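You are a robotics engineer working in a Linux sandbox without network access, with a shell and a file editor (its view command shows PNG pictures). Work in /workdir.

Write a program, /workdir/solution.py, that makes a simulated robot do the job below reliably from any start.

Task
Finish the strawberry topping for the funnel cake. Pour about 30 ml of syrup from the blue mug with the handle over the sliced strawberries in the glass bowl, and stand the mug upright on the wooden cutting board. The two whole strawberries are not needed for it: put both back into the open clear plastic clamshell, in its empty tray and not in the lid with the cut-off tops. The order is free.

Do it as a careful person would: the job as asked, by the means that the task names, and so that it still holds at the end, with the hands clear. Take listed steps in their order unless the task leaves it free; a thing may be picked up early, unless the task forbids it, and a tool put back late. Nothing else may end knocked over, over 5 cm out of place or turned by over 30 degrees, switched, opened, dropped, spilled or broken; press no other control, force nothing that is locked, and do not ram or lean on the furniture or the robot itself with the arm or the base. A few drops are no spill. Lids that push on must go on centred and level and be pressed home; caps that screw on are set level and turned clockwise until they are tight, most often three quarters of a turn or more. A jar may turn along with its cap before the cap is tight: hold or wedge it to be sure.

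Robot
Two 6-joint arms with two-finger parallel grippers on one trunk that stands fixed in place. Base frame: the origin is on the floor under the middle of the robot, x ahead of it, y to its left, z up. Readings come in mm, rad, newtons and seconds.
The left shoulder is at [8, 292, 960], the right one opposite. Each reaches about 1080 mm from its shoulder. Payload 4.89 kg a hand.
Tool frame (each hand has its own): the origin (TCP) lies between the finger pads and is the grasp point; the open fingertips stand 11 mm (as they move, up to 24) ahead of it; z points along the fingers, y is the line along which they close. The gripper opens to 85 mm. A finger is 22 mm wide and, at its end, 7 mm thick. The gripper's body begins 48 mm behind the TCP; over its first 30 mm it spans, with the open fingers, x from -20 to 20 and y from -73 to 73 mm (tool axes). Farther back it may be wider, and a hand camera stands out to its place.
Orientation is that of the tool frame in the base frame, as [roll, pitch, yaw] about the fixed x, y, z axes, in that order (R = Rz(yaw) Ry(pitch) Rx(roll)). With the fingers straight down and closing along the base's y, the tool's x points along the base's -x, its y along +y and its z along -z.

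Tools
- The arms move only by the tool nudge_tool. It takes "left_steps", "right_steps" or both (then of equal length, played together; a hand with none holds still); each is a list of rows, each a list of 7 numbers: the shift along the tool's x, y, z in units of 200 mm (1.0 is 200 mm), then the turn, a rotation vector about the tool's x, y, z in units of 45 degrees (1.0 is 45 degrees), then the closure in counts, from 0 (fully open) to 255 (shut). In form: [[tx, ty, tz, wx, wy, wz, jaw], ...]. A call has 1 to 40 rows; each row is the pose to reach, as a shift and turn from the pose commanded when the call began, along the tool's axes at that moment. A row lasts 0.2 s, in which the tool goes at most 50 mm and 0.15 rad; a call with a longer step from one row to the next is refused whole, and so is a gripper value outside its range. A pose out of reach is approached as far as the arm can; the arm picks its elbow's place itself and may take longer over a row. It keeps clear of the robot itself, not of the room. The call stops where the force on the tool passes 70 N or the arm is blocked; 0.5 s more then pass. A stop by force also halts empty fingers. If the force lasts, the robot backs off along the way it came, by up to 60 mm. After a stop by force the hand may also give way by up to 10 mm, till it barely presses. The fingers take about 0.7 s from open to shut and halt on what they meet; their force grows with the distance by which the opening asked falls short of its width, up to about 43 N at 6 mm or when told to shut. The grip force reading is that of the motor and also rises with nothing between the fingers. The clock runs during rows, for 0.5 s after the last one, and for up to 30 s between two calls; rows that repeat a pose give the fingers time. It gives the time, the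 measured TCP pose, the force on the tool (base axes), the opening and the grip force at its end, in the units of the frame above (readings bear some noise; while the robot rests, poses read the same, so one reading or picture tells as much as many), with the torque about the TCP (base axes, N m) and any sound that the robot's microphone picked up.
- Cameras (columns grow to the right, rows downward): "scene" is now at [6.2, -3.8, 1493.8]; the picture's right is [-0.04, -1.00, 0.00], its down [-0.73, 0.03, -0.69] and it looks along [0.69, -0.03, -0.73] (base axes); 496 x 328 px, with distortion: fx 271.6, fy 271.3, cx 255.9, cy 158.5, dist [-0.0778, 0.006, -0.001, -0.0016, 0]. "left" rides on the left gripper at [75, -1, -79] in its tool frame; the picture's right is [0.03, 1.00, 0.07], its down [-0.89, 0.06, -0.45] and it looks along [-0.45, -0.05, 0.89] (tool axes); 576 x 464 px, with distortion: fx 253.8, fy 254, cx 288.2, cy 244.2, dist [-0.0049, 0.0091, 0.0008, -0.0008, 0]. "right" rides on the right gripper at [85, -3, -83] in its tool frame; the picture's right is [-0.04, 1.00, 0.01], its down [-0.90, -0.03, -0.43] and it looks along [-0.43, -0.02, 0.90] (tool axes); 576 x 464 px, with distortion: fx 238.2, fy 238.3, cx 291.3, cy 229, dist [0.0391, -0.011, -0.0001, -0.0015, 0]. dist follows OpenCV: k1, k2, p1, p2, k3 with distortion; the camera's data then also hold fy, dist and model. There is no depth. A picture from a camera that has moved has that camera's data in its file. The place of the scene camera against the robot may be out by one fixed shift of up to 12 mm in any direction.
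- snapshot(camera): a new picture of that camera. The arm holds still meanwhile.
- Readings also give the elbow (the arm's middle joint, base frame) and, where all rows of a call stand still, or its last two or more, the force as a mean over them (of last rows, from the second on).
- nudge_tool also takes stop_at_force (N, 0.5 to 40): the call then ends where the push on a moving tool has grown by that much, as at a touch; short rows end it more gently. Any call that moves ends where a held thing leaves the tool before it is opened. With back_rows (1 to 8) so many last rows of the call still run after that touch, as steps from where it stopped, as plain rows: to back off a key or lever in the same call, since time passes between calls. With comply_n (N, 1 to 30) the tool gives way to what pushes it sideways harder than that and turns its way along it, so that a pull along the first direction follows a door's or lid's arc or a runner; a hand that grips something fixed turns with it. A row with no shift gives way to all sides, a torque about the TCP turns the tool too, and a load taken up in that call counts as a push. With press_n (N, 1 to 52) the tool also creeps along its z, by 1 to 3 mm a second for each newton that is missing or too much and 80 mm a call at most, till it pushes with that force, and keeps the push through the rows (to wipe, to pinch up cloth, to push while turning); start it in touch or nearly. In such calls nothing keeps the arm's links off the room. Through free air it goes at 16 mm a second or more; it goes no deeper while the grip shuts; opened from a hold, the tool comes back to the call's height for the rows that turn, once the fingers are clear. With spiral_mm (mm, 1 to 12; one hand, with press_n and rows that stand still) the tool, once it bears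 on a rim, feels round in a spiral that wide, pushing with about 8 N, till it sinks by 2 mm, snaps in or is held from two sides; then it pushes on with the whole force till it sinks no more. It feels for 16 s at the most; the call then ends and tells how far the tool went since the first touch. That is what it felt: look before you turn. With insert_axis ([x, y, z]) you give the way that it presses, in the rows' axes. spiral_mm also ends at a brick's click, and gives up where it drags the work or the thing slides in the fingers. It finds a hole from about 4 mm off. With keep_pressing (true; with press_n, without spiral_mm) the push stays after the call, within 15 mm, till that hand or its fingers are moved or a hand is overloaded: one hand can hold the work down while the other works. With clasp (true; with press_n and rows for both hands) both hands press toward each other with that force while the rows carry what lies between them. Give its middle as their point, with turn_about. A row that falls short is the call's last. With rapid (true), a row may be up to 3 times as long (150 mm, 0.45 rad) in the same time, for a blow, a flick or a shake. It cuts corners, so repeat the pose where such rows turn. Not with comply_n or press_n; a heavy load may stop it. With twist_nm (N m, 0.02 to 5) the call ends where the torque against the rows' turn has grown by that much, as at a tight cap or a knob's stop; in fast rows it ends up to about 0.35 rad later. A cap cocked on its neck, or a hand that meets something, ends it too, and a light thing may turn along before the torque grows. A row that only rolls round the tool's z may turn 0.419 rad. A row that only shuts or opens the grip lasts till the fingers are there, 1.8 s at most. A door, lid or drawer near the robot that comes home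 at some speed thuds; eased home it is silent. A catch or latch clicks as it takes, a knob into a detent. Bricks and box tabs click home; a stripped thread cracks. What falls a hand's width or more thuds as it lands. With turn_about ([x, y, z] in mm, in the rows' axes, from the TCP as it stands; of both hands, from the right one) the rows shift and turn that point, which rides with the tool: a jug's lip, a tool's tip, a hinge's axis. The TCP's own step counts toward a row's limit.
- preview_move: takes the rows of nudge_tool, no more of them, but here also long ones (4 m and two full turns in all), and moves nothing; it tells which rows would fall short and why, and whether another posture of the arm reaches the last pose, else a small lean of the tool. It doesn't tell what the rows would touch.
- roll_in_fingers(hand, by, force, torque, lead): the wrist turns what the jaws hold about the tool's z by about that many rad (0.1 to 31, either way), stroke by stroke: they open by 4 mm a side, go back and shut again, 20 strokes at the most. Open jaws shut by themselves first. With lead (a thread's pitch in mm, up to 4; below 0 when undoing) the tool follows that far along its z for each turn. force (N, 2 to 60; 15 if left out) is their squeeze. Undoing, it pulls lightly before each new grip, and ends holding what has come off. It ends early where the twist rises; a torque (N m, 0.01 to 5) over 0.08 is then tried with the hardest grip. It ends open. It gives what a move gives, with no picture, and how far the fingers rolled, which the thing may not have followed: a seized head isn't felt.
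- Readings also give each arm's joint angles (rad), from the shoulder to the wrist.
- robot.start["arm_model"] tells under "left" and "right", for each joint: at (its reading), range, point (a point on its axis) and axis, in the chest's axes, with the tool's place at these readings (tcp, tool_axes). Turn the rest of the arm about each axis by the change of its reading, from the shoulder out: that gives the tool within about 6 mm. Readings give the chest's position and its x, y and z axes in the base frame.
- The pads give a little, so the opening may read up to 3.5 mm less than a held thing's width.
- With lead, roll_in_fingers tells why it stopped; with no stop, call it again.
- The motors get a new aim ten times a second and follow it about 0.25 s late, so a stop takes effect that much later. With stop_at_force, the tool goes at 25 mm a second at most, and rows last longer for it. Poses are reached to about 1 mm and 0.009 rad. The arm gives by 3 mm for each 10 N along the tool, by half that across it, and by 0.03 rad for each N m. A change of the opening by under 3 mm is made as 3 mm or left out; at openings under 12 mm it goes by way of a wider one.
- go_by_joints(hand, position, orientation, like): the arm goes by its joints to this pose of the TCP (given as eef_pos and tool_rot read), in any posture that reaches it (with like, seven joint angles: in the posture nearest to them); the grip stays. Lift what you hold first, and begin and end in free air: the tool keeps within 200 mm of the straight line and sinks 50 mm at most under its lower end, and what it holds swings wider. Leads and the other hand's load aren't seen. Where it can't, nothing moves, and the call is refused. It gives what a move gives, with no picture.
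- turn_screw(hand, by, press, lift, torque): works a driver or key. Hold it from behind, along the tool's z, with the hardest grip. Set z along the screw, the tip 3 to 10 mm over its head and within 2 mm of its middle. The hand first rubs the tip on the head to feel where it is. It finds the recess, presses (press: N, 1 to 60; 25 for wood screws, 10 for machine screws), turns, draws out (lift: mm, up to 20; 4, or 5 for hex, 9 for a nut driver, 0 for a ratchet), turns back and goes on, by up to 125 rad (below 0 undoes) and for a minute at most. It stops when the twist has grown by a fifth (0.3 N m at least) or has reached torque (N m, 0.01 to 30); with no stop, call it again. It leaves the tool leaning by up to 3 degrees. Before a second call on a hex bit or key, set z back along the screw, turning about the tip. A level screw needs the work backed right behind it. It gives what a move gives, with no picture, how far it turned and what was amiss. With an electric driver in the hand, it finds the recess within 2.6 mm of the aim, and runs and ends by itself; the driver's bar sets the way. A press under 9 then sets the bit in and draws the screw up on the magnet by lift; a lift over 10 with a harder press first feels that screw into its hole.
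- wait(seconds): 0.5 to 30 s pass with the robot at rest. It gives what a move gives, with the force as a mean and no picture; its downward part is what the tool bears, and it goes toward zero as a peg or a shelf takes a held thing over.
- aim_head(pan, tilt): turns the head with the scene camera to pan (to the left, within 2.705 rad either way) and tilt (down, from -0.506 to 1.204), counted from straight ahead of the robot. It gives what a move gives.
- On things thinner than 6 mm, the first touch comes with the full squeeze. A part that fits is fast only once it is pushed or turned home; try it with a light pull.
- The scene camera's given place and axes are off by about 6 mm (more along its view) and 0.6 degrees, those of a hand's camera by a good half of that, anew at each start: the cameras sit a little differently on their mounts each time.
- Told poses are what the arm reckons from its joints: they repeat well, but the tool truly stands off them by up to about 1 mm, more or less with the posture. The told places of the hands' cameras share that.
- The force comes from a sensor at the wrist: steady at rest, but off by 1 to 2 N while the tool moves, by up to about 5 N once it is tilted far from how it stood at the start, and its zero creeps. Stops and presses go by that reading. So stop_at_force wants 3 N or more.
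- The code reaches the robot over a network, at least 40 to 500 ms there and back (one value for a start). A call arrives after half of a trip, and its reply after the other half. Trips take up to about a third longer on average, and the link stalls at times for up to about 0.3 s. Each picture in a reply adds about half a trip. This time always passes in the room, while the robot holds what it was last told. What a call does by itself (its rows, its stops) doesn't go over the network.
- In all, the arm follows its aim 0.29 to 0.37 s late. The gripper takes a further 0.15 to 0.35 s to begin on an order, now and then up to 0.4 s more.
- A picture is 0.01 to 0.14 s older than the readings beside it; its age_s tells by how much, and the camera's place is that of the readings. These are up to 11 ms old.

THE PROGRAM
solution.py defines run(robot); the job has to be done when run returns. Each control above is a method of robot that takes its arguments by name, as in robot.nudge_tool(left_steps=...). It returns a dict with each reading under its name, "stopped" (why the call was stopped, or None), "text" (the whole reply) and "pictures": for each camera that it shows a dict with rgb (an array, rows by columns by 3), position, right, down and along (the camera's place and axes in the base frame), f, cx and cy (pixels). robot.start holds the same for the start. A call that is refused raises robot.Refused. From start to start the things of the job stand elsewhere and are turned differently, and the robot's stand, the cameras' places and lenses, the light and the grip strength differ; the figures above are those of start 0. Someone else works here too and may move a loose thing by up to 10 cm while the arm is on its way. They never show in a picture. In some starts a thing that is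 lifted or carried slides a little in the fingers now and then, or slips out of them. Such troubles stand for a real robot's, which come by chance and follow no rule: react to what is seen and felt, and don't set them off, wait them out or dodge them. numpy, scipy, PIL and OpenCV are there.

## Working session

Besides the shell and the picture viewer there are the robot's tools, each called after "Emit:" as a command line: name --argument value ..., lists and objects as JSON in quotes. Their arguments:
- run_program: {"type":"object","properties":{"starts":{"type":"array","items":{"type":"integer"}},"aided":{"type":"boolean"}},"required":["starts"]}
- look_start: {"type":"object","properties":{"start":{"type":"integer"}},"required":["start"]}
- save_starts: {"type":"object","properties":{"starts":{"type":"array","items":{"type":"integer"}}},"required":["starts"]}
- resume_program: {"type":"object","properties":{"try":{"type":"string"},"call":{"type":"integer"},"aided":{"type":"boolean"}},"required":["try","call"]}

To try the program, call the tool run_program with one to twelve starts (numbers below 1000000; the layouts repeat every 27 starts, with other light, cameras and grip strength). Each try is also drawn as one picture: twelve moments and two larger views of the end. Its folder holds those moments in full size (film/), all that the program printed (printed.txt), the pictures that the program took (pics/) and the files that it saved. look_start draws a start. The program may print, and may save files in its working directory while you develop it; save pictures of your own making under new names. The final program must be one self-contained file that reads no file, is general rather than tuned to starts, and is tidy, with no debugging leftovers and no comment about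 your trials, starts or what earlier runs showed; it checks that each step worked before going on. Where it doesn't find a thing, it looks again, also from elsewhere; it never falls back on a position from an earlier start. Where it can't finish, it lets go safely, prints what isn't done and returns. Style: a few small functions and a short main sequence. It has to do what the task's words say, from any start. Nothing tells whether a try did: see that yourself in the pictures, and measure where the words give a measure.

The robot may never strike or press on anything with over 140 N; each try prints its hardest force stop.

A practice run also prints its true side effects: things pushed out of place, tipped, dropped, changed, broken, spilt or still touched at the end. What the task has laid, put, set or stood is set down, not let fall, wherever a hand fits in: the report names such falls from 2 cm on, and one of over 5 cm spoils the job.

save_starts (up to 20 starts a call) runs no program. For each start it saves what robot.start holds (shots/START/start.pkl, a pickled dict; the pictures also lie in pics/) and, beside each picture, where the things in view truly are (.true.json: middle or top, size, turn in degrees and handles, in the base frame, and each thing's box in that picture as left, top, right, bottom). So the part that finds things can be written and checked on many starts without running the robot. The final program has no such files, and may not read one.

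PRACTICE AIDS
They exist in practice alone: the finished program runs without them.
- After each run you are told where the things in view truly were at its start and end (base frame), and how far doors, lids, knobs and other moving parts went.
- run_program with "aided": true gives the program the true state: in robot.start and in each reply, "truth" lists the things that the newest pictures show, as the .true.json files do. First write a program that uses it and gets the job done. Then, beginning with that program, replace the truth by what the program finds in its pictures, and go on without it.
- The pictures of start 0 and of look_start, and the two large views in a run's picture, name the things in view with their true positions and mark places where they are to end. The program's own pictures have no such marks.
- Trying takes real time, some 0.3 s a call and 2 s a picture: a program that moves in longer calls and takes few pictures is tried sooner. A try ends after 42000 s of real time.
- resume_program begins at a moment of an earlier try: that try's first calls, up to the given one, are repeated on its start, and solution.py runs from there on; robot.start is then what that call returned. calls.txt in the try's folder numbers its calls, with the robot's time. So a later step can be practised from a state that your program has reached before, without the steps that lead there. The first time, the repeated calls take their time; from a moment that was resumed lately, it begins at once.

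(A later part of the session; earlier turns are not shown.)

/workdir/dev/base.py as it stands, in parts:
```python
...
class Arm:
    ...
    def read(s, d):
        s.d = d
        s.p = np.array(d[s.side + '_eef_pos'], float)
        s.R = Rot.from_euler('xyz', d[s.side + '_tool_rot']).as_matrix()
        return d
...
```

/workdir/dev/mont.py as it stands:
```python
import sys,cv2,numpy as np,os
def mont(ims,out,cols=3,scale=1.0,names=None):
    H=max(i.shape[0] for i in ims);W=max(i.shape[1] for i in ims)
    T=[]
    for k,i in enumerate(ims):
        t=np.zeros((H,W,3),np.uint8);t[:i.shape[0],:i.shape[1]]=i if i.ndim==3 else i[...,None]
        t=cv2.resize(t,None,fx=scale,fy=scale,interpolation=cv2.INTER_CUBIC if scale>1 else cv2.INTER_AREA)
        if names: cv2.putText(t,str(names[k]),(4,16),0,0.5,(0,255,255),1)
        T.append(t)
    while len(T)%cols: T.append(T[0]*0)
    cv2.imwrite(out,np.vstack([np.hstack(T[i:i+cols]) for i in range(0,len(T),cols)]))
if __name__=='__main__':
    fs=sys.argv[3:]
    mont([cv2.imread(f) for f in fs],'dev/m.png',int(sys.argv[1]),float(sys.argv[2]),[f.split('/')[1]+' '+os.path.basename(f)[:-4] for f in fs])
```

View /workdir/dev/m.png

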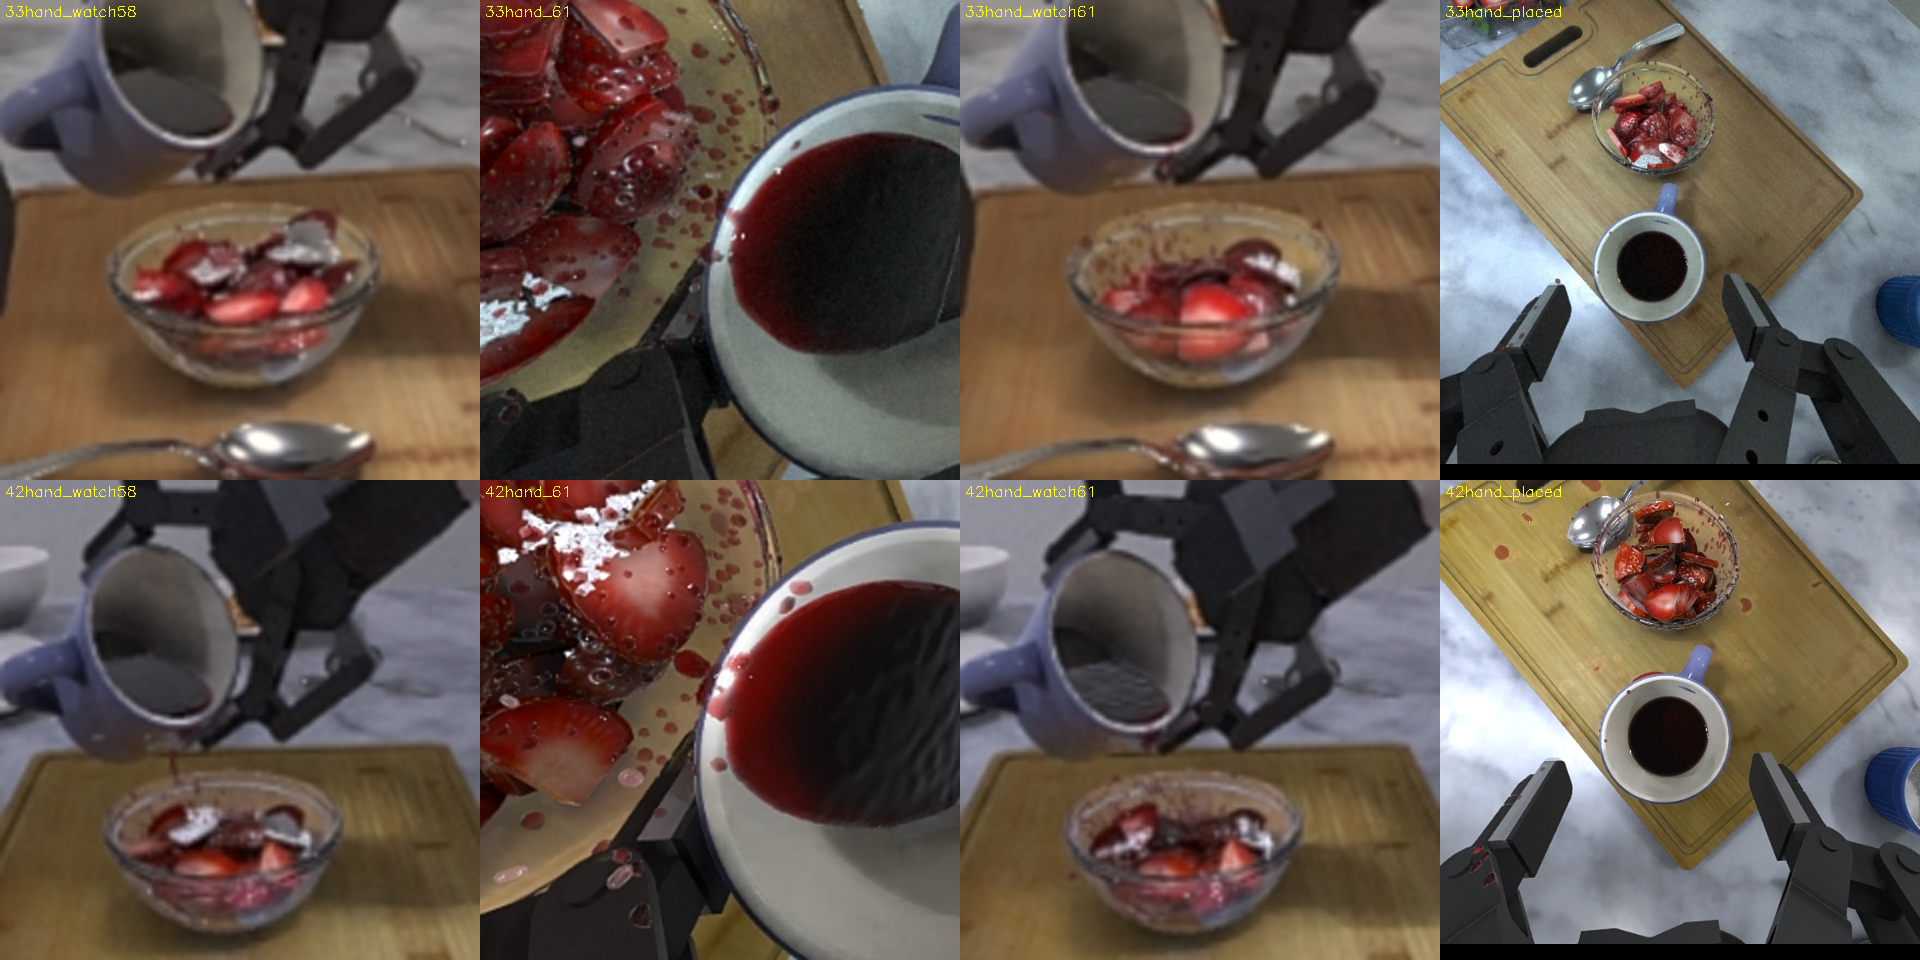

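```bash
cd /workdir; mkdir -p src; cat > src/a_head.py <<'E'
"""Strawberry topping: pour syrup into the bowl, stand the mug on the board, pack the berries.

The right hand pours and gauges the amount from the syrup's level in its camera; the left
hand packs the strawberries. Lengths are in mm and angles in rad, in the base frame.
"""
from types import SimpleNamespace

import cv2
import numpy as np
from scipy import ndimage
from scipy.optimize import brentq, least_squares, minimize
from scipy.spatial.transform import Rotation

POUR_ML = 30.0

# Sizes of the things.
COUNTER = 900.0           # nominal height of a kitchen counter; measured from the mug
MUG_HEIGHT = 95.0
MUG_RADIUS = 39.0
MUG_GLAZE = 37.7          # radius at which the pale rim meets the blue outside
MUG_BORE = 36.0           # inner radius at the rim
MUG_TAPER = 0.0           # loss of inner radius for each mm of depth
MUG_DEPTH = 88.0
BOARD_HEIGHT = 18.0
BOWL_HEIGHT = 50.0
BOWL_RADIUS = 63.0
TRAY_HALF = np.array([60.0, 92.0])
TRAY_HEIGHT = 37.0
LID_OFFSET = 127.0        # from the middle of the tray to the middle of the open lid
BERRY_RADIUS = 14.0

UP = np.array([0.0, 0.0, 1.0])


class Trouble(Exception):
    """A step did not work out."""


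# ---------------------------------------------------------------- geometry

def heading(angle):
    return np.stack([np.cos(angle), np.sin(angle), np.zeros_like(angle)], -1)


def azimuth(v):
    return np.arctan2(v[1], v[0])


def wrap(angle):
    return (angle + np.pi) % (2 * np.pi) - np.pi


def turn(rotvec):
    return Rotation.from_rotvec(rotvec).as_matrix()


def at_height(p, z):
    return np.array([p[0], p[1], z], float)


def apart(a, b):
    """Distance in the horizontal plane."""
    return np.linalg.norm(np.asarray(a)[..., :2] - np.asarray(b)[..., :2], axis=-1)


def circle(n):
    return heading(np.arange(n) * 2 * np.pi / n)


def grid(centre, half, step):
    """Points of a horizontal square, indexed by x and y."""
    s = np.arange(-half, half + step / 2, step)
    return centre + np.stack(np.meshgrid(s, s, [0.0], indexing="ij"), -1)[:, :, 0]


def tool_axes(toward, lean=0.0, roll=np.pi):
    """Fingers down, then leaning toward an azimuth; at a roll of pi the camera is on top."""
    return turn(UP * toward) @ turn([0, -lean, 0]) @ np.diag([-1.0, 1, -1]) @ turn(UP * roll)


# ---------------------------------------------------------------- pictures

class View:
    """A colour-balanced picture with its camera's geometry."""

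    def __init__(self, picture, gains=1.0):
        self.rgb = (picture["rgb"] * gains).astype(np.float32)
        self.eye = np.array(picture["position"], float)
        self.axes = np.array([picture[k] for k in ("right", "down", "along")], float)
        self.matrix = np.array([[picture["f"], 0, picture["cx"]],
                                [0, picture.get("fy", picture["f"]), picture["cy"]], [0, 0, 1]])
        self.dist = np.array(picture.get("dist", np.zeros(5)), float)

    def pixels(self, points):
        q = (points - self.eye) @ self.axes.T
        depth = np.maximum(q[..., 2], 1e-3)
        x, y = q[..., 0] / depth, q[..., 1] / depth
        k1, k2, p1, p2, k3 = self.dist
        r2 = np.minimum(x * x + y * y, 4.0)
        radial = 1 + r2 * (k1 + r2 * (k2 + r2 * k3))
        bent = np.stack([x * radial + 2 * p1 * x * y + p2 * (r2 + 2 * x * x),
                         y * radial + 2 * p2 * x * y + p1 * (r2 + 2 * y * y)], -1)
        uv = bent * np.diag(self.matrix)[:2] + self.matrix[:2, 2]
        return np.where((r2 < 4.0)[..., None], uv, -1000.0)

    def rays(self, uv):
        flat = cv2.undistortPoints(np.array(uv, float).reshape(-1, 1, 2), self.matrix, self.dist)
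        rays = np.c_[flat[:, 0], np.ones(len(flat))] @ self.axes
        return rays.reshape(np.shape(uv)[:-1] + (3,))

    def meet(self, rays, point, normal=UP):
        """Where rays meet the plane through a point."""
        return self.eye + rays * ((point - self.eye) @ normal / (rays @ normal))[..., None]

    def sample(self, image, points):
        """Values of a one-channel image at points of the room; nan outside the picture."""
        uv = self.pixels(points)
        return ndimage.map_coordinates(np.asarray(image, np.float32), [uv[..., 1], uv[..., 0]],
                                       order=1, cval=np.nan)


def colour_gains(picture):
    """Gains that make the stone counter grey."""
    view = View(picture)
    stone = grid(np.array([650.0, 0.0, COUNTER]), 250, 10) * [1, 2.4, 1]
    rgb = np.stack([view.sample(view.rgb[..., k], stone).ravel() for k in range(3)], -1)
    rgb = rgb[rgb[:, 1] > np.nanmedian(rgb[:, 1]) * 0.8] + 1
    return np.median(rgb.mean(1, keepdims=True) / rgb, axis=0)


def blobs(mask):
    labels, count = ndimage.label(mask)
    return [labels == k for k in range(1, count + 1)]


E
cat > src/b_mug.py <<'E'
# ---------------------------------------------------------------- seeing the mug

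def bore(depth):
    return MUG_BORE - MUG_TAPER * depth


def capacity(depth, tilt=0.0):
    """Millilitres in the mug below a surface that meets the lip's wall at this depth."""
    d = np.linspace(0, MUG_DEPTH, 1761)
    r = bore(d)
    x = np.clip((bore(depth) - (d - depth) / max(np.tan(tilt), 1e-3)) / r, -1, 1)
    return np.mean(r * r * (np.arccos(x) - x * np.sqrt(1 - x * x))) * MUG_DEPTH / 1000


def dark_pools(view, rim_z):
    """Middles of the dark patches that could be syrup in a mug, the largest first."""
    green = cv2.GaussianBlur(view.rgb[..., 1], (0, 0), 1.0)
    dark = ndimage.binary_opening(green < 0.3 * np.percentile(green, 70), iterations=2)
    pools = []
    for blob in blobs(dark):
        rows, cols = np.nonzero(blob)
        if blob[[0, -1]].any() or blob[:, [0, -1]].any():
            continue
        points = view.meet(view.rays(np.c_[cols, rows]), UP * (rim_z - MUG_DEPTH / 2))
        hull = cv2.convexHull(points[:, :2].astype(np.float32))
        middle, sides, _ = cv2.minAreaRect(hull)
        if min(sides) > 15 and 40 < max(sides) < 105:
            pools.append((min(sides), at_height(middle, rim_z - MUG_DEPTH / 2)))
    return [middle for _, middle in sorted(pools, key=lambda pool: -pool[0])]


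def syrup_edge(view, pool):
    """Rays to the line where the dark syrup meets the pale wall."""
    light = (view.rgb[..., 1] / 255) ** 2.2
    radii = np.arange(10, 62, 0.1)
    points = []
    for direction in circle(120):
        profile = view.sample(light, pool + radii[:, None] * direction)
        dark = np.median(profile[:100])
        lit = np.flatnonzero(profile > dark + 0.15 * (np.nanpercentile(profile, 85) - dark))
        if len(lit) == 0 or not 50 < lit[0] < len(radii) - 50:
            continue
        part = profile[lit[0] - 25:lit[0] + 35]
        half = (part[:10].mean() + part[-10:].mean()) / 2
        points.append(pool + radii[lit[0] - 25 + np.sum(part < half)] * direction)
    return np.reshape(points, (-1, 3)) - view.eye


def rim_edge(view, pool, rim_z):
    """Rays to the line where the pale rim meets the blue glaze."""
    red = np.log(view.rgb[..., 0] + 10)
    around = circle(120)

    def fall(points, directions):
        step = view.sample(red, points - 0.7 * directions) - view.sample(red, points + 0.7 * directions)
        return np.nan_to_num(step)

    middles = grid(at_height(pool, rim_z), 10, 1.0).reshape(-1, 1, 1, 3)
    heights = np.arange(-22, 22.1, 2.0).reshape(1, -1, 1, 1)
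    centres = middles + heights * UP
    score = np.clip(fall(centres + MUG_GLAZE * around[::3], around[::3]), -0.25, 0.25).mean(-1)
    centre = centres.reshape(-1, 3)[score.argmax()]
    near = centre + np.arange(-1.5, 1.51, 0.05)[:, None, None] * around + MUG_GLAZE * around
    steps = ndimage.gaussian_filter1d(fall(near, around), 3, axis=0)
    points = near[steps.argmax(0), np.arange(len(around))]
    return points[steps.max(0) > 0.08] - view.eye


def fit_mug(view, pool, rim_z):
    """The mug's rim, axis and depth to the syrup, from a picture that looks down into it."""
    syrup = syrup_edge(view, pool)
    if len(syrup) < 70:
        return None
    rim = rim_edge(view, pool, rim_z)

    def unpack(x):
        axis = np.array([x[3], x[4], 100.0])
        return x[:3], axis / np.linalg.norm(axis), x[5]

    def misfit(x):
        top, axis, depth = unpack(x)
        shore = view.meet(syrup, top - depth * axis) - top
        return np.r_[np.linalg.norm(view.meet(rim, top, axis) - top, axis=1) - MUG_GLAZE,
                     np.linalg.norm(np.cross(shore, axis), axis=1) - bore(-shore @ axis)]

    fit = least_squares(misfit, [pool[0], pool[1], rim_z, 0, 0, MUG_DEPTH / 2], loss="soft_l1")
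    fit = least_squares(misfit, fit.x, loss="cauchy", f_scale=0.2)
    close = np.abs(fit.fun) < 0.6
    top, axis, depth = unpack(fit.x)
    if min(close[:len(rim)].sum(), close[len(rim):].sum()) < 55 or not 5 < depth < MUG_DEPTH + 5:
        return None
    return SimpleNamespace(top=top, axis=axis, depth=depth, n=(close[:len(rim)].sum(), close[len(rim):].sum()), res=np.median(np.abs(fit.fun)))


def handle_azimuth(view, top):
    """Where a narrow blue bar stands out from the mug, and how clearly."""
    rgb = np.log(cv2.GaussianBlur(view.rgb, (0, 0), 1.0) + 10)
    blue = rgb[..., 2] - rgb[..., :2].mean(-1)
    out = circle(180)[:, None, :]
    bar = top + out * np.arange(48, 68, 2.0)[:, None] - 15 * UP

    def strip(*offsets):
        return np.mean([view.sample(blue, bar + s * np.cross(UP, out)) for s in offsets], axis=(0, 2))

    score = np.nan_to_num(strip(-4, 0, 4) - np.maximum(strip(10, 13), strip(-10, -13)))
    return azimuth(out[score.argmax(), 0]), score


E
cat > dev/lib.py <<'E'
import pickle,glob,sys,time,warnings
sys.path.insert(0,'/workdir/dev')
from mont import mont
exec(''.join(open(f).read() for f in sorted(glob.glob('/workdir/src/[a-d]_*.py'))))
np.set_printoptions(precision=2,suppress=True,linewidth=200)
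import json
def startpic(run,c):
    d=json.load(open(f'{run}/pics/000_{c}.json')); d['rgb']=cv2.imread(f'{run}/pics/000_{c}.png')[:,:,::-1]; return d
def logs(pat):
    for run in sorted(glob.glob(pat)):
        G={c:colour_gains(startpic(run,c)) for c in ['scene','left','right']}
        L=pickle.load(open(run+'/log.pkl','rb'))
        z0=L[0]['T']['mug'][0]['foot_top_z'][0]
        for l in L: l['view']=View(l['pic'],G[l['cam']]); l['z0']=z0
        yield run.split('/')[-1],L
E
cat > dev/t_mug.py <<'E'
from lib import *
cal=[]
for run,L in logs('runs/010*'):
    o=[];F={}
    for l in L:
        if l['tag'] not in ('mugA','mugB','mugC','hand_g','hand_0','hand_0b','hand_0c','hand_placed'): continue
        t=l['T']['mug'][0]; top=np.array(t['centre'])-19*heading(np.radians(t['yaw']))+47.5*UP
        v=l['view']; P=dark_pools(v,top[2]+6)
        m=fit_mug(v,P[0],top[2]+6) if P else None
        if m is None: o.append(l['tag']+' NONE'); continue
        F[l['tag']]=(m,v)
        if l['tag'] in('mugA',):
            a,s=handle_azimuth(v,m.top); far=np.abs(wrap(np.arange(180)*np.pi/90-a))>0.4
            o.append(f"{m.top-top} h{np.degrees(wrap(a-np.radians(t['yaw']))):.0f} {s.max():.2f}/{s[far].max():.2f}")
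        o.append(f"{m.depth:.1f}({np.degrees(np.arccos(m.axis[2])):.1f},{min(m.n)})")
    print(run[-2:],*o)
    (a,va),(b,vb)=F['mugC'],F['hand_g']
    dz=va.eye[2]-vb.eye[2]
    cal.append([MUG_GLAZE*dz/((va.eye[2]-a.top[2])-(vb.eye[2]-b.top[2])), bore(a.depth)*dz/((va.eye[2]-a.top[2]+a.depth)-(vb.eye[2]-b.top[2]+b.depth)),b.depth])
print(np.array(cal).T)
E
time python3 dev/t_mug.py
```

```text
30 [ 3.83 -1.04 10.1 ] h-1 0.14/0.01 67.0(0.3,104) 65.4(0.2,100) 65.0(0.7,95) 62.4(0.5,88) 62.0(1.0,88) 62.3(1.3,86) 63.7(1.0,87) 67.0(0.2,114)
33 mugA NONE 62.1(1.2,100) 61.9(1.2,107) 58.8(1.6,88) 58.6(1.6,94) 60.0(1.6,92) 64.1(1.7,92) 67.4(1.0,115)
34 [ 0.09  1.04 -1.75] h0 0.15/0.00 61.2(0.4,106) 59.2(0.3,106) 59.0(0.6,110) 56.5(0.9,92) 57.1(1.1,85) 59.5(1.1,91) 64.4(0.8,87) 67.1(0.3,114)
35 [1.64 0.93 4.53] h1 0.16/0.00 62.4(0.8,102) 60.4(0.6,108) 60.4(0.3,102) 57.7(0.4,100) 57.5(0.7,85) 59.8(0.6,84) 64.7(0.7,84) 67.5(0.2,116)
36 [1.   0.65 4.53] h-1 0.20/0.00 60.4(0.3,108) 58.3(0.3,108) 58.7(0.5,107) 56.0(0.5,96) 56.3(0.8,90) 58.9(1.0,88) 64.1(1.0,83) 66.3(0.4,115)
37 [ 0.61  2.09 -6.86] h-0 0.15/0.01 66.8(1.0,107) 63.8(0.5,111) 64.5(0.5,102) 61.4(0.6,92) 61.3(0.5,91) 61.7(0.8,94) 64.3(0.7,94) 68.1(0.4,113)
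38 [-2.11 -1.52  0.15] h-1 0.17/0.00 68.7(0.8,104) 67.2(0.3,93) 67.9(0.3,94) 65.2(1.2,85) 65.4(1.4,86) 65.5(1.2,85) 65.7(1.3,90) 68.4(0.3,114)
39 [0.86 2.97 2.94] h-1 0.13/0.00 62.4(0.9,113) 60.1(0.3,111) 59.9(0.2,120) 57.0(0.7,91) 57.0(1.0,84) 59.5(0.9,82) 64.4(1.1,79) 67.4(0.1,114)
40 [1.37 2.34 0.22] h-0 0.14/0.01 60.3(0.7,110) 57.8(0.5,107) 58.0(0.6,108) 55.2(0.5,84) 55.1(0.1,89) 59.4(0.3,89) 64.0(0.5,90) 67.3(0.6,116)
41 [3.4  2.54 4.9 ] h-0 0.14/0.00 69.6(1.0,105) 67.7(0.3,95) 67.3(0.5,105) 64.7(0.8,85) 64.6(0.5,85) 65.0(1.1,87) 65.9(1.0,86) 68.9(0.4,114)
42 [-2.2  -3.   11.66] h-1 0.20/0.00 58.7(0.9,113) 56.8(0.5,111) 56.8(0.4,112) 53.7(1.5,99) 54.1(3.2,101) 60.8(3.6,98) 66.0(3.4,102) hand_placed NONE
43 mugA NONE 62.6(0.2,118) 62.4(0.5,117) 59.3(1.6,93) hand_0 NONE hand_0b NONE hand_0c NONE hand_placed NONE
[[38.32 38.58 38.12 38.11 38.2  38.58 38.41 38.48 38.45 38.52 38.65 38.28]
 [35.17 35.1  35.05 34.93 34.96 35.09 35.18 35.13 35.13 35.36 35.16 34.85]
 [62.42 58.78 56.54 57.73 55.97 61.35 65.23 57.04 55.2  64.75 53.71 59.34]]
real	0m11.797s
user	0m11.440s
sys	0m0.411s
```

```bash
cd /workdir && ls . dev src runs | head -150 && cat src/a_head.py src/b_mug.py
```

```text
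.:
dev
pics
runs
shots
solution.py
src
start0

dev:
base.py
e1.py
e2.py
e3.py
e4.py
e5.py
e6.py
inhand.py
lib.py
m.png
m2.png
mont.py
t_mug.py
tab.py

runs:
002_start5
003_start5
004_start5
005_start3
006_start27
006_start28
006_start29
006_start31
007_start29
008_start29
008_start31
009_start29
009_start31
010_start30
010_start33
010_start34
010_start35
010_start36
010_start37
010_start38
010_start39
010_start40
010_start41
010_start42
010_start43

src:
a_head.py
b_mug.py
"""Strawberry topping: pour syrup into the bowl, stand the mug on the board, pack the berries.

The right hand pours and gauges the amount from the syrup's level in its camera; the left
hand packs the strawberries. Lengths are in mm and angles in rad, in the base frame.
"""
from types import SimpleNamespace

import cv2
import numpy as np
from scipy import ndimage
from scipy.optimize import brentq, least_squares, minimize
from scipy.spatial.transform import Rotation

POUR_ML = 30.0

# Sizes of the things.
COUNTER = 900.0           # nominal height of a kitchen counter; measured from the mug
MUG_HEIGHT = 95.0
MUG_RADIUS = 39.0
MUG_GLAZE = 37.7          # radius at which the pale rim meets the blue outside
MUG_BORE = 36.0           # inner radius at the rim
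MUG_TAPER = 0.0           # loss of inner radius for each mm of depth
MUG_DEPTH = 88.0
BOARD_HEIGHT = 18.0
BOWL_HEIGHT = 50.0
BOWL_RADIUS = 63.0
TRAY_HALF = np.array([60.0, 92.0])
TRAY_HEIGHT = 37.0
LID_OFFSET = 127.0        # from the middle of the tray to the middle of the open lid
BERRY_RADIUS = 14.0

UP = np.array([0.0, 0.0, 1.0])


class Trouble(Exception):
    """A step did not work out."""


# ---------------------------------------------------------------- geometry

def heading(angle):
    return np.stack([np.cos(angle), np.sin(angle), np.zeros_like(angle)], -1)


def azimuth(v):
    return np.arctan2(v[1], v[0])


def wrap(angle):
    return (angle + np.pi) % (2 * np.pi) - np.pi


def turn(rotvec):
    return Rotation.from_rotvec(rotvec).as_matrix()


def at_height(p, z):
    return np.array([p[0], p[1], z], float)


def apart(a, b):
    """Distance in the horizontal plane."""
    return np.linalg.norm(np.asarray(a)[..., :2] - np.asarray(b)[..., :2], axis=-1)


def circle(n):
    return heading(np.arange(n) * 2 * np.pi / n)


def grid(centre, half, step):
    """Points of a horizontal square, indexed by x and y."""
    s = np.arange(-half, half + step / 2, step)
    return centre + np.stack(np.meshgrid(s, s, [0.0], indexing="ij"), -1)[:, :, 0]


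def tool_axes(toward, lean=0.0, roll=np.pi):
    """Fingers down, then leaning toward an azimuth; at a roll of pi the camera is on top."""
    return turn(UP * toward) @ turn([0, -lean, 0]) @ np.diag([-1.0, 1, -1]) @ turn(UP * roll)


# ---------------------------------------------------------------- pictures

class View:
    """A colour-balanced picture with its camera's geometry."""

    def __init__(self, picture, gains=1.0):
        self.rgb = (picture["rgb"] * gains).astype(np.float32)
        self.eye = np.array(picture["position"], float)
        self.axes = np.array([picture[k] for k in ("right", "down", "along")], float)
        self.matrix = np.array([[picture["f"], 0, picture["cx"]],
                                [0, picture.get("fy", picture["f"]), picture["cy"]], [0, 0, 1]])
        self.dist = np.array(picture.get("dist", np.zeros(5)), float)

    def pixels(self, points):
        q = (points - self.eye) @ self.axes.T
        depth = np.maximum(q[..., 2], 1e-3)
        x, y = q[..., 0] / depth, q[..., 1] / depth
        k1, k2, p1, p2, k3 = self.dist
        r2 = np.minimum(x * x + y * y, 4.0)
        radial = 1 + r2 * (k1 + r2 * (k2 + r2 * k3))
        bent = np.stack([x * radial + 2 * p1 * x * y + p2 * (r2 + 2 * x * x),
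                         y * radial + 2 * p2 * x * y + p1 * (r2 + 2 * y * y)], -1)
        uv = bent * np.diag(self.matrix)[:2] + self.matrix[:2, 2]
        return np.where((r2 < 4.0)[..., None], uv, -1000.0)

    def rays(self, uv):
        flat = cv2.undistortPoints(np.array(uv, float).reshape(-1, 1, 2), self.matrix, self.dist)
        rays = np.c_[flat[:, 0], np.ones(len(flat))] @ self.axes
        return rays.reshape(np.shape(uv)[:-1] + (3,))

    def meet(self, rays, point, normal=UP):
        """Where rays meet the plane through a point."""
        return self.eye + rays * ((point - self.eye) @ normal / (rays @ normal))[..., None]

    def sample(self, image, points):
        """Values of a one-channel image at points of the room; nan outside the picture."""
        uv = self.pixels(points)
        return ndimage.map_coordinates(np.asarray(image, np.float32), [uv[..., 1], uv[..., 0]],
                                       order=1, cval=np.nan)


def colour_gains(picture):
    """Gains that make the stone counter grey."""
    view = View(picture)
    stone = grid(np.array([650.0, 0.0, COUNTER]), 250, 10) * [1, 2.4, 1]
    rgb = np.stack([view.sample(view.rgb[..., k], stone).ravel() for k in range(3)], -1)
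    rgb = rgb[rgb[:, 1] > np.nanmedian(rgb[:, 1]) * 0.8] + 1
    return np.median(rgb.mean(1, keepdims=True) / rgb, axis=0)


def blobs(mask):
    labels, count = ndimage.label(mask)
    return [labels == k for k in range(1, count + 1)]


# ---------------------------------------------------------------- seeing the mug

def bore(depth):
    return MUG_BORE - MUG_TAPER * depth


def capacity(depth, tilt=0.0):
    """Millilitres in the mug below a surface that meets the lip's wall at this depth."""
    d = np.linspace(0, MUG_DEPTH, 1761)
    r = bore(d)
    x = np.clip((bore(depth) - (d - depth) / max(np.tan(tilt), 1e-3)) / r, -1, 1)
    return np.mean(r * r * (np.arccos(x) - x * np.sqrt(1 - x * x))) * MUG_DEPTH / 1000


def dark_pools(view, rim_z):
    """Middles of the dark patches that could be syrup in a mug, the largest first."""
    green = cv2.GaussianBlur(view.rgb[..., 1], (0, 0), 1.0)
    dark = ndimage.binary_opening(green < 0.3 * np.percentile(green, 70), iterations=2)
    pools = []
    for blob in blobs(dark):
        rows, cols = np.nonzero(blob)
        if blob[[0, -1]].any() or blob[:, [0, -1]].any():
            continue
        points = view.meet(view.rays(np.c_[cols, rows]), UP * (rim_z - MUG_DEPTH / 2))
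        hull = cv2.convexHull(points[:, :2].astype(np.float32))
        middle, sides, _ = cv2.minAreaRect(hull)
        if min(sides) > 15 and 40 < max(sides) < 105:
            pools.append((min(sides), at_height(middle, rim_z - MUG_DEPTH / 2)))
    return [middle for _, middle in sorted(pools, key=lambda pool: -pool[0])]


def syrup_edge(view, pool):
    """Rays to the line where the dark syrup meets the pale wall."""
    light = (view.rgb[..., 1] / 255) ** 2.2
    radii = np.arange(10, 62, 0.1)
    points = []
    for direction in circle(120):
        profile = view.sample(light, pool + radii[:, None] * direction)
        dark = np.median(profile[:100])
        lit = np.flatnonzero(profile > dark + 0.15 * (np.nanpercentile(profile, 85) - dark))
        if len(lit) == 0 or not 50 < lit[0] < len(radii) - 50:
            continue
        part = profile[lit[0] - 25:lit[0] + 35]
        half = (part[:10].mean() + part[-10:].mean()) / 2
        points.append(pool + radii[lit[0] - 25 + np.sum(part < half)] * direction)
    return np.reshape(points, (-1, 3)) - view.eye


def rim_edge(view, pool, rim_z):
    """Rays to the line where the pale rim meets the blue glaze."""
    red = np.log(view.rgb[..., 0] + 10)
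    around = circle(120)

    def fall(points, directions):
        step = view.sample(red, points - 0.7 * directions) - view.sample(red, points + 0.7 * directions)
        return np.nan_to_num(step)

    middles = grid(at_height(pool, rim_z), 10, 1.0).reshape(-1, 1, 1, 3)
    heights = np.arange(-22, 22.1, 2.0).reshape(1, -1, 1, 1)
    centres = middles + heights * UP
    score = np.clip(fall(centres + MUG_GLAZE * around[::3], around[::3]), -0.25, 0.25).mean(-1)
    centre = centres.reshape(-1, 3)[score.argmax()]
    near = centre + np.arange(-1.5, 1.51, 0.05)[:, None, None] * around + MUG_GLAZE * around
    steps = ndimage.gaussian_filter1d(fall(near, around), 3, axis=0)
    points = near[steps.argmax(0), np.arange(len(around))]
    return points[steps.max(0) > 0.08] - view.eye


def fit_mug(view, pool, rim_z):
    """The mug's rim, axis and depth to the syrup, from a picture that looks down into it."""
    syrup = syrup_edge(view, pool)
    if len(syrup) < 70:
        return None
    rim = rim_edge(view, pool, rim_z)

    def unpack(x):
        axis = np.array([x[3], x[4], 100.0])
        return x[:3], axis / np.linalg.norm(axis), x[5]

    def misfit(x):
        top, axis, depth = unpack(x)
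        shore = view.meet(syrup, top - depth * axis) - top
        return np.r_[np.linalg.norm(view.meet(rim, top, axis) - top, axis=1) - MUG_GLAZE,
                     np.linalg.norm(np.cross(shore, axis), axis=1) - bore(-shore @ axis)]

    fit = least_squares(misfit, [pool[0], pool[1], rim_z, 0, 0, MUG_DEPTH / 2], loss="soft_l1")
    fit = least_squares(misfit, fit.x, loss="cauchy", f_scale=0.2)
    close = np.abs(fit.fun) < 0.6
    top, axis, depth = unpack(fit.x)
    if min(close[:len(rim)].sum(), close[len(rim):].sum()) < 55 or not 5 < depth < MUG_DEPTH + 5:
        return None
    return SimpleNamespace(top=top, axis=axis, depth=depth, n=(close[:len(rim)].sum(), close[len(rim):].sum()), res=np.median(np.abs(fit.fun)))


def handle_azimuth(view, top):
    """Where a narrow blue bar stands out from the mug, and how clearly."""
    rgb = np.log(cv2.GaussianBlur(view.rgb, (0, 0), 1.0) + 10)
    blue = rgb[..., 2] - rgb[..., :2].mean(-1)
    out = circle(180)[:, None, :]
    bar = top + out * np.arange(48, 68, 2.0)[:, None] - 15 * UP

    def strip(*offsets):
        return np.mean([view.sample(blue, bar + s * np.cross(UP, out)) for s in offsets], axis=(0, 2))

    score = np.nan_to_num(strip(-4, 0, 4) - np.maximum(strip(10, 13), strip(-10, -13)))
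    return azimuth(out[score.argmax(), 0]), score
```

```bash
cd /workdir && cat dev/base.py dev/e6.py dev/lib.py dev/t_mug.py
```

```text
import numpy as np, cv2, pickle, time
from scipy.spatial.transform import Rotation as Rot

def down(yaw=0.0, lean=0.0):
    """tool pointing down; camera looks toward azimuth yaw; lean tips the fingers toward that azimuth"""
    return Rot.from_euler('z', yaw).as_matrix() @ Rot.from_euler('y', -lean).as_matrix() @ np.diag([-1., 1, -1])

class Arm:
    def __init__(s, robot, side):
        s.r, s.side, s.jaw = robot, side, 0
        s.read(robot.start)
    def read(s, d):
        s.d = d
        s.p = np.array(d[s.side + '_eef_pos'], float)
        s.R = Rot.from_euler('xyz', d[s.side + '_tool_rot']).as_matrix()
        return d
    def rows(s, p, R, step=40, turn=0.12):
        dp = s.R.T @ (np.array(p, float) - s.p); w = Rot.from_matrix(s.R.T @ R).as_rotvec()
        n = int(max(1, np.ceil(np.linalg.norm(dp) / step), np.ceil(np.linalg.norm(w) / turn)))
        return [[*(dp * k / n / 200), *(w * k / n / (np.pi / 4)), s.jaw] for k in range(1, n + 1)]
    def go(s, p=None, R=None, step=40, turn=0.12, **kw):
        p = s.p if p is None else p; R = s.R if R is None else R
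        while True:
            rows = s.rows(p, R, step, turn)
            d = s.read(s.r.nudge_tool(**{s.side + '_steps': [[float(x) for x in r] for r in rows[:40]]}, **kw))
            if len(rows) <= 40 or d['stopped']: break
        note(s.side, 'go', np.round(p), 'err', np.round(s.p - p, 1), round(Rot.from_matrix(s.R.T @ R).magnitude(), 3), d['stopped'], d[s.side + '_joint angles'], d[s.side + '_force'], list(d['pictures']))
        return d
    def grip(s, jaw, n=1):
        s.jaw = jaw
        d = s.read(s.r.nudge_tool(**{s.side + '_steps': [[0, 0, 0, 0, 0, 0, jaw]] * n}))
        note('grip', jaw, d[s.side + '_finger_gap'], d[s.side + '_gripper_force'], d[s.side + '_force'])
        return d
def truth(robot, name):
    return [t for t in robot.start['truth'] if t['name'] == name]
def note(*a):
    with open('notes.txt', 'a') as f: print(*a, file=f)
def leaned(az, lean, roll): return down(az, lean) @ Rot.from_euler('z', roll).as_matrix()
def wrap(a): return (a + np.pi) % (2 * np.pi) - np.pi
def hd(a): return np.array([np.cos(a), np.sin(a), 0])
def rv(v): return Rot.from_rotvec(v).as_matrix()
def run(robot):
    L, R = Arm(robot, 'left'), Arm(robot, 'right')
    log = []; T = {}
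    def snap(c, tag):
        d = robot.snapshot(camera=c); a = R if c != 'left' else L
        for n in set(t['name'] for t in d['truth']):
            new = [t for t in d['truth'] if t['name'] == n]
            if n in ('mug', 'glass bowl', 'strawberry clamshell', 'strawberry') and n in T and len(T[n]) >= len(new):
                for t in new:
                    e = min(np.linalg.norm(np.subtract(t['centre'], o['centre'])) for o in T[n])
                    if e > 4 and not (n == 'mug' and tag.startswith('hand')): print('MOVED', n, tag, round(e), t['centre'])
            if n != 'strawberry' or len(new) == 2: T[n] = new
        log.append(dict(tag=tag, cam=c, pic=d['pictures'][c], p=a.p, R=a.R, truth=d['truth'], T=dict(T), gap=a.d[a.side + '_finger_gap']))
        pickle.dump(log, open('log.pkl', 'wb'))
    AL, D, PHI = np.radians(35), 24, np.radians(72)
    G = lambda psi: leaned(psi, AL, np.pi)
    def turn(f, y0, y1, **kw):
        n = int(np.ceil(abs(y1 - y0) / 1.3 + 0.01))
        for y in np.linspace(y0, y1, n + 1)[1:]: R.go(f(y), G(y), **kw)
    L.go([400, 600, 1250], down(-1.3)); R.go([400, -600, 1250], down(-1.3))
    robot.aim_head(pan=0.2, tilt=0.7); snap('scene', 'sceneL'); robot.aim_head(pan=-0.35, tilt=0.7); snap('scene', 'sceneR')
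    z0 = T['mug'][0]['foot_top_z'][0]; rim = z0 + 95
    C = lambda n, k=0: np.array([*T[n][k]['centre'][:2], z0], float) - (19 * hd(np.radians(T[n][0]['yaw'])) if n == 'mug' else 0)
    R.go(C('glass bowl') + [-20, -20, 230], G(0.7))
    R.go(C('glass bowl') + [-40, -30, 130], G(0.7)); snap('right', 'bowl')
    v = C('mug') - [60, -420, 0]; az = np.arctan2(v[1], v[0])
    yA = az + np.pi / 2
    R.go(R.p + [0, 0, 50])
    turn(lambda y: C('mug') - 30 * hd(y) + [10, 10, 190], 0.7, yA); snap('right', 'mugA')
    psi = az + np.clip((np.radians(T['mug'][0]['yaw'] + 15) - az + 0.4) % (2 * np.pi) - 0.4, 0.25, 5.2)
    y2 = psi + (2.0 if psi - az < 2.7 else -2.0)
    f = lambda y: C('mug') - 20 * hd(y) + [0, 0, 135]
    turn(f, yA, y2); snap('right', 'mugB')
    turn(f, y2, psi); snap('right', 'mugC')
    R.go(C('mug') - 2 * hd(psi) + [0, 0, 122], G(psi)); R.go(C('mug') - 2 * hd(psi) + [0, 0, 120], G(psi))
    d = R.go(C('mug') - 2 * hd(psi) + [0, 0, 95 - D], G(psi), stop_at_force=6)
    if d['stopped']: return print('descent stopped', rim - R.p[2])
    R.grip(255, 3); snap('right', 'hand_g')
    R.go(R.p + [0, 0, 100], step=20)
    bowl = C('glass bowl'); v = bowl - [60, -420, 0]; ph = np.arctan2(v[1], v[0]) + np.radians(35)
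    turn(lambda y: np.array([570, -330, z0 + 171]), psi, ph, step=25)
    L.go(bowl + [-20, 260, 200], down(-np.pi / 2, 0.4)); snap('left', 'hand_watch')
    u = hd(ph + PHI); ax = np.cross([0, 0, 1], u)
    def pose(t):
        t = np.radians(t); Q = rv(ax * t)
        lip = bowl - 15 * u + [0, 0, 68 + 16 + min(95 * np.cos(t), 50 / max(np.tan(t), 1e-6))]
        return lip + Q @ (-39 * u - 2 * hd(ph) + [0, 0, -D]), Q @ G(ph)
    def tilt(a, b):
        ts = np.linspace(a, b, int(abs(b - a) / 2.5) + 2)[1:]
        rows = [[float(x) for x in R.rows(*pose(t))[-1]] for t in ts]
        d = R.read(robot.nudge_tool(right_steps=rows + rows[-1:] * 12)); note('tilt', b, d['stopped'], np.round(R.p - pose(b)[0], 1), d['right_joint angles'], d['right_force'])
    R.go(*pose(0), step=20); R.read(robot.wait(seconds=1.5)); snap('right', 'hand_0')
    tilt(0, 48); snap('right', 'hand_48')
    tilt(48, 58); snap('right', 'hand_58'); snap('left', 'hand_watch58')
    tilt(58, 0); snap('right', 'hand_0b')
    tilt(0, 55); tilt(55, 61); snap('right', 'hand_61'); snap('left', 'hand_watch61'); tilt(61, 0); snap('right', 'hand_0c')
    q = bowl + [-100, -120, 18 + 95 - D]
    R.go(q + [0, 0, 66], step=20); R.go(q + [0, 0, 15], step=20); R.go(q + [0, 0, -8], stop_at_force=4, step=2); R.grip(0, 3)
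    R.go(q + [0, 0, 64], step=10); R.go(R.p - hd(ph) * 18); snap('right', 'hand_placed')
    R.go([450, -600, 1200], down(-1.3))
    L.go([600, 200, z0 + 180], leaned(0, 0, 1.3))
    for k in range(2):
        L.go(C('strawberry', k) + [0, 0, 120], leaned(0, 0, 1.3)); snap('left', 'berry')
    a = np.radians(T['strawberry clamshell'][0]['yaw'])
    for tag, off, h, back in [('clamA', 127, 200, 100), ('clamB', 50, 130, 90), ('clamC', 0, 100, 70)]:
        q = C('strawberry clamshell') + off * hd(a); v = q - [60, 420, z0]; az = np.arctan2(v[1], v[0]); r = min(np.linalg.norm(v) - back, 1030 - 0.35 * h)
        L.go(np.array([60, 420, z0 + h]) + r * hd(az), leaned(az, 0.6, 2.6)); snap('left', tag)
import pickle,glob,sys,time,warnings
sys.path.insert(0,'/workdir/dev')
from mont import mont
exec(''.join(open(f).read() for f in sorted(glob.glob('/workdir/src/[a-d]_*.py'))))
np.set_printoptions(precision=2,suppress=True,linewidth=200)
import json
def startpic(run,c):
    d=json.load(open(f'{run}/pics/000_{c}.json')); d['rgb']=cv2.imread(f'{run}/pics/000_{c}.png')[:,:,::-1]; return d
def logs(pat):
    for run in sorted(glob.glob(pat)):
        G={c:colour_gains(startpic(run,c)) for c in ['scene','left','right']}
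        L=pickle.load(open(run+'/log.pkl','rb'))
        z0=L[0]['T']['mug'][0]['foot_top_z'][0]
        for l in L: l['view']=View(l['pic'],G[l['cam']]); l['z0']=z0
        yield run.split('/')[-1],L
from lib import *
cal=[]
for run,L in logs('runs/010*'):
    o=[];F={}
    for l in L:
        if l['tag'] not in ('mugA','mugB','mugC','hand_g','hand_0','hand_0b','hand_0c','hand_placed'): continue
        t=l['T']['mug'][0]; top=np.array(t['centre'])-19*heading(np.radians(t['yaw']))+47.5*UP
        v=l['view']; P=dark_pools(v,top[2]+6)
        m=fit_mug(v,P[0],top[2]+6) if P else None
        if m is None: o.append(l['tag']+' NONE'); continue
        F[l['tag']]=(m,v)
        if l['tag'] in('mugA',):
            a,s=handle_azimuth(v,m.top); far=np.abs(wrap(np.arange(180)*np.pi/90-a))>0.4
            o.append(f"{m.top-top} h{np.degrees(wrap(a-np.radians(t['yaw']))):.0f} {s.max():.2f}/{s[far].max():.2f}")
        o.append(f"{m.depth:.1f}({np.degrees(np.arccos(m.axis[2])):.1f},{min(m.n)})")
    print(run[-2:],*o)
    (a,va),(b,vb)=F['mugC'],F['hand_g']
    dz=va.eye[2]-vb.eye[2]
    cal.append([MUG_GLAZE*dz/((va.eye[2]-a.top[2])-(vb.eye[2]-b.top[2])), bore(a.depth)*dz/((va.eye[2]-a.top[2]+a.depth)-(vb.eye[2]-b.top[2]+b.depth)),b.depth])
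print(np.array(cal).T)
```

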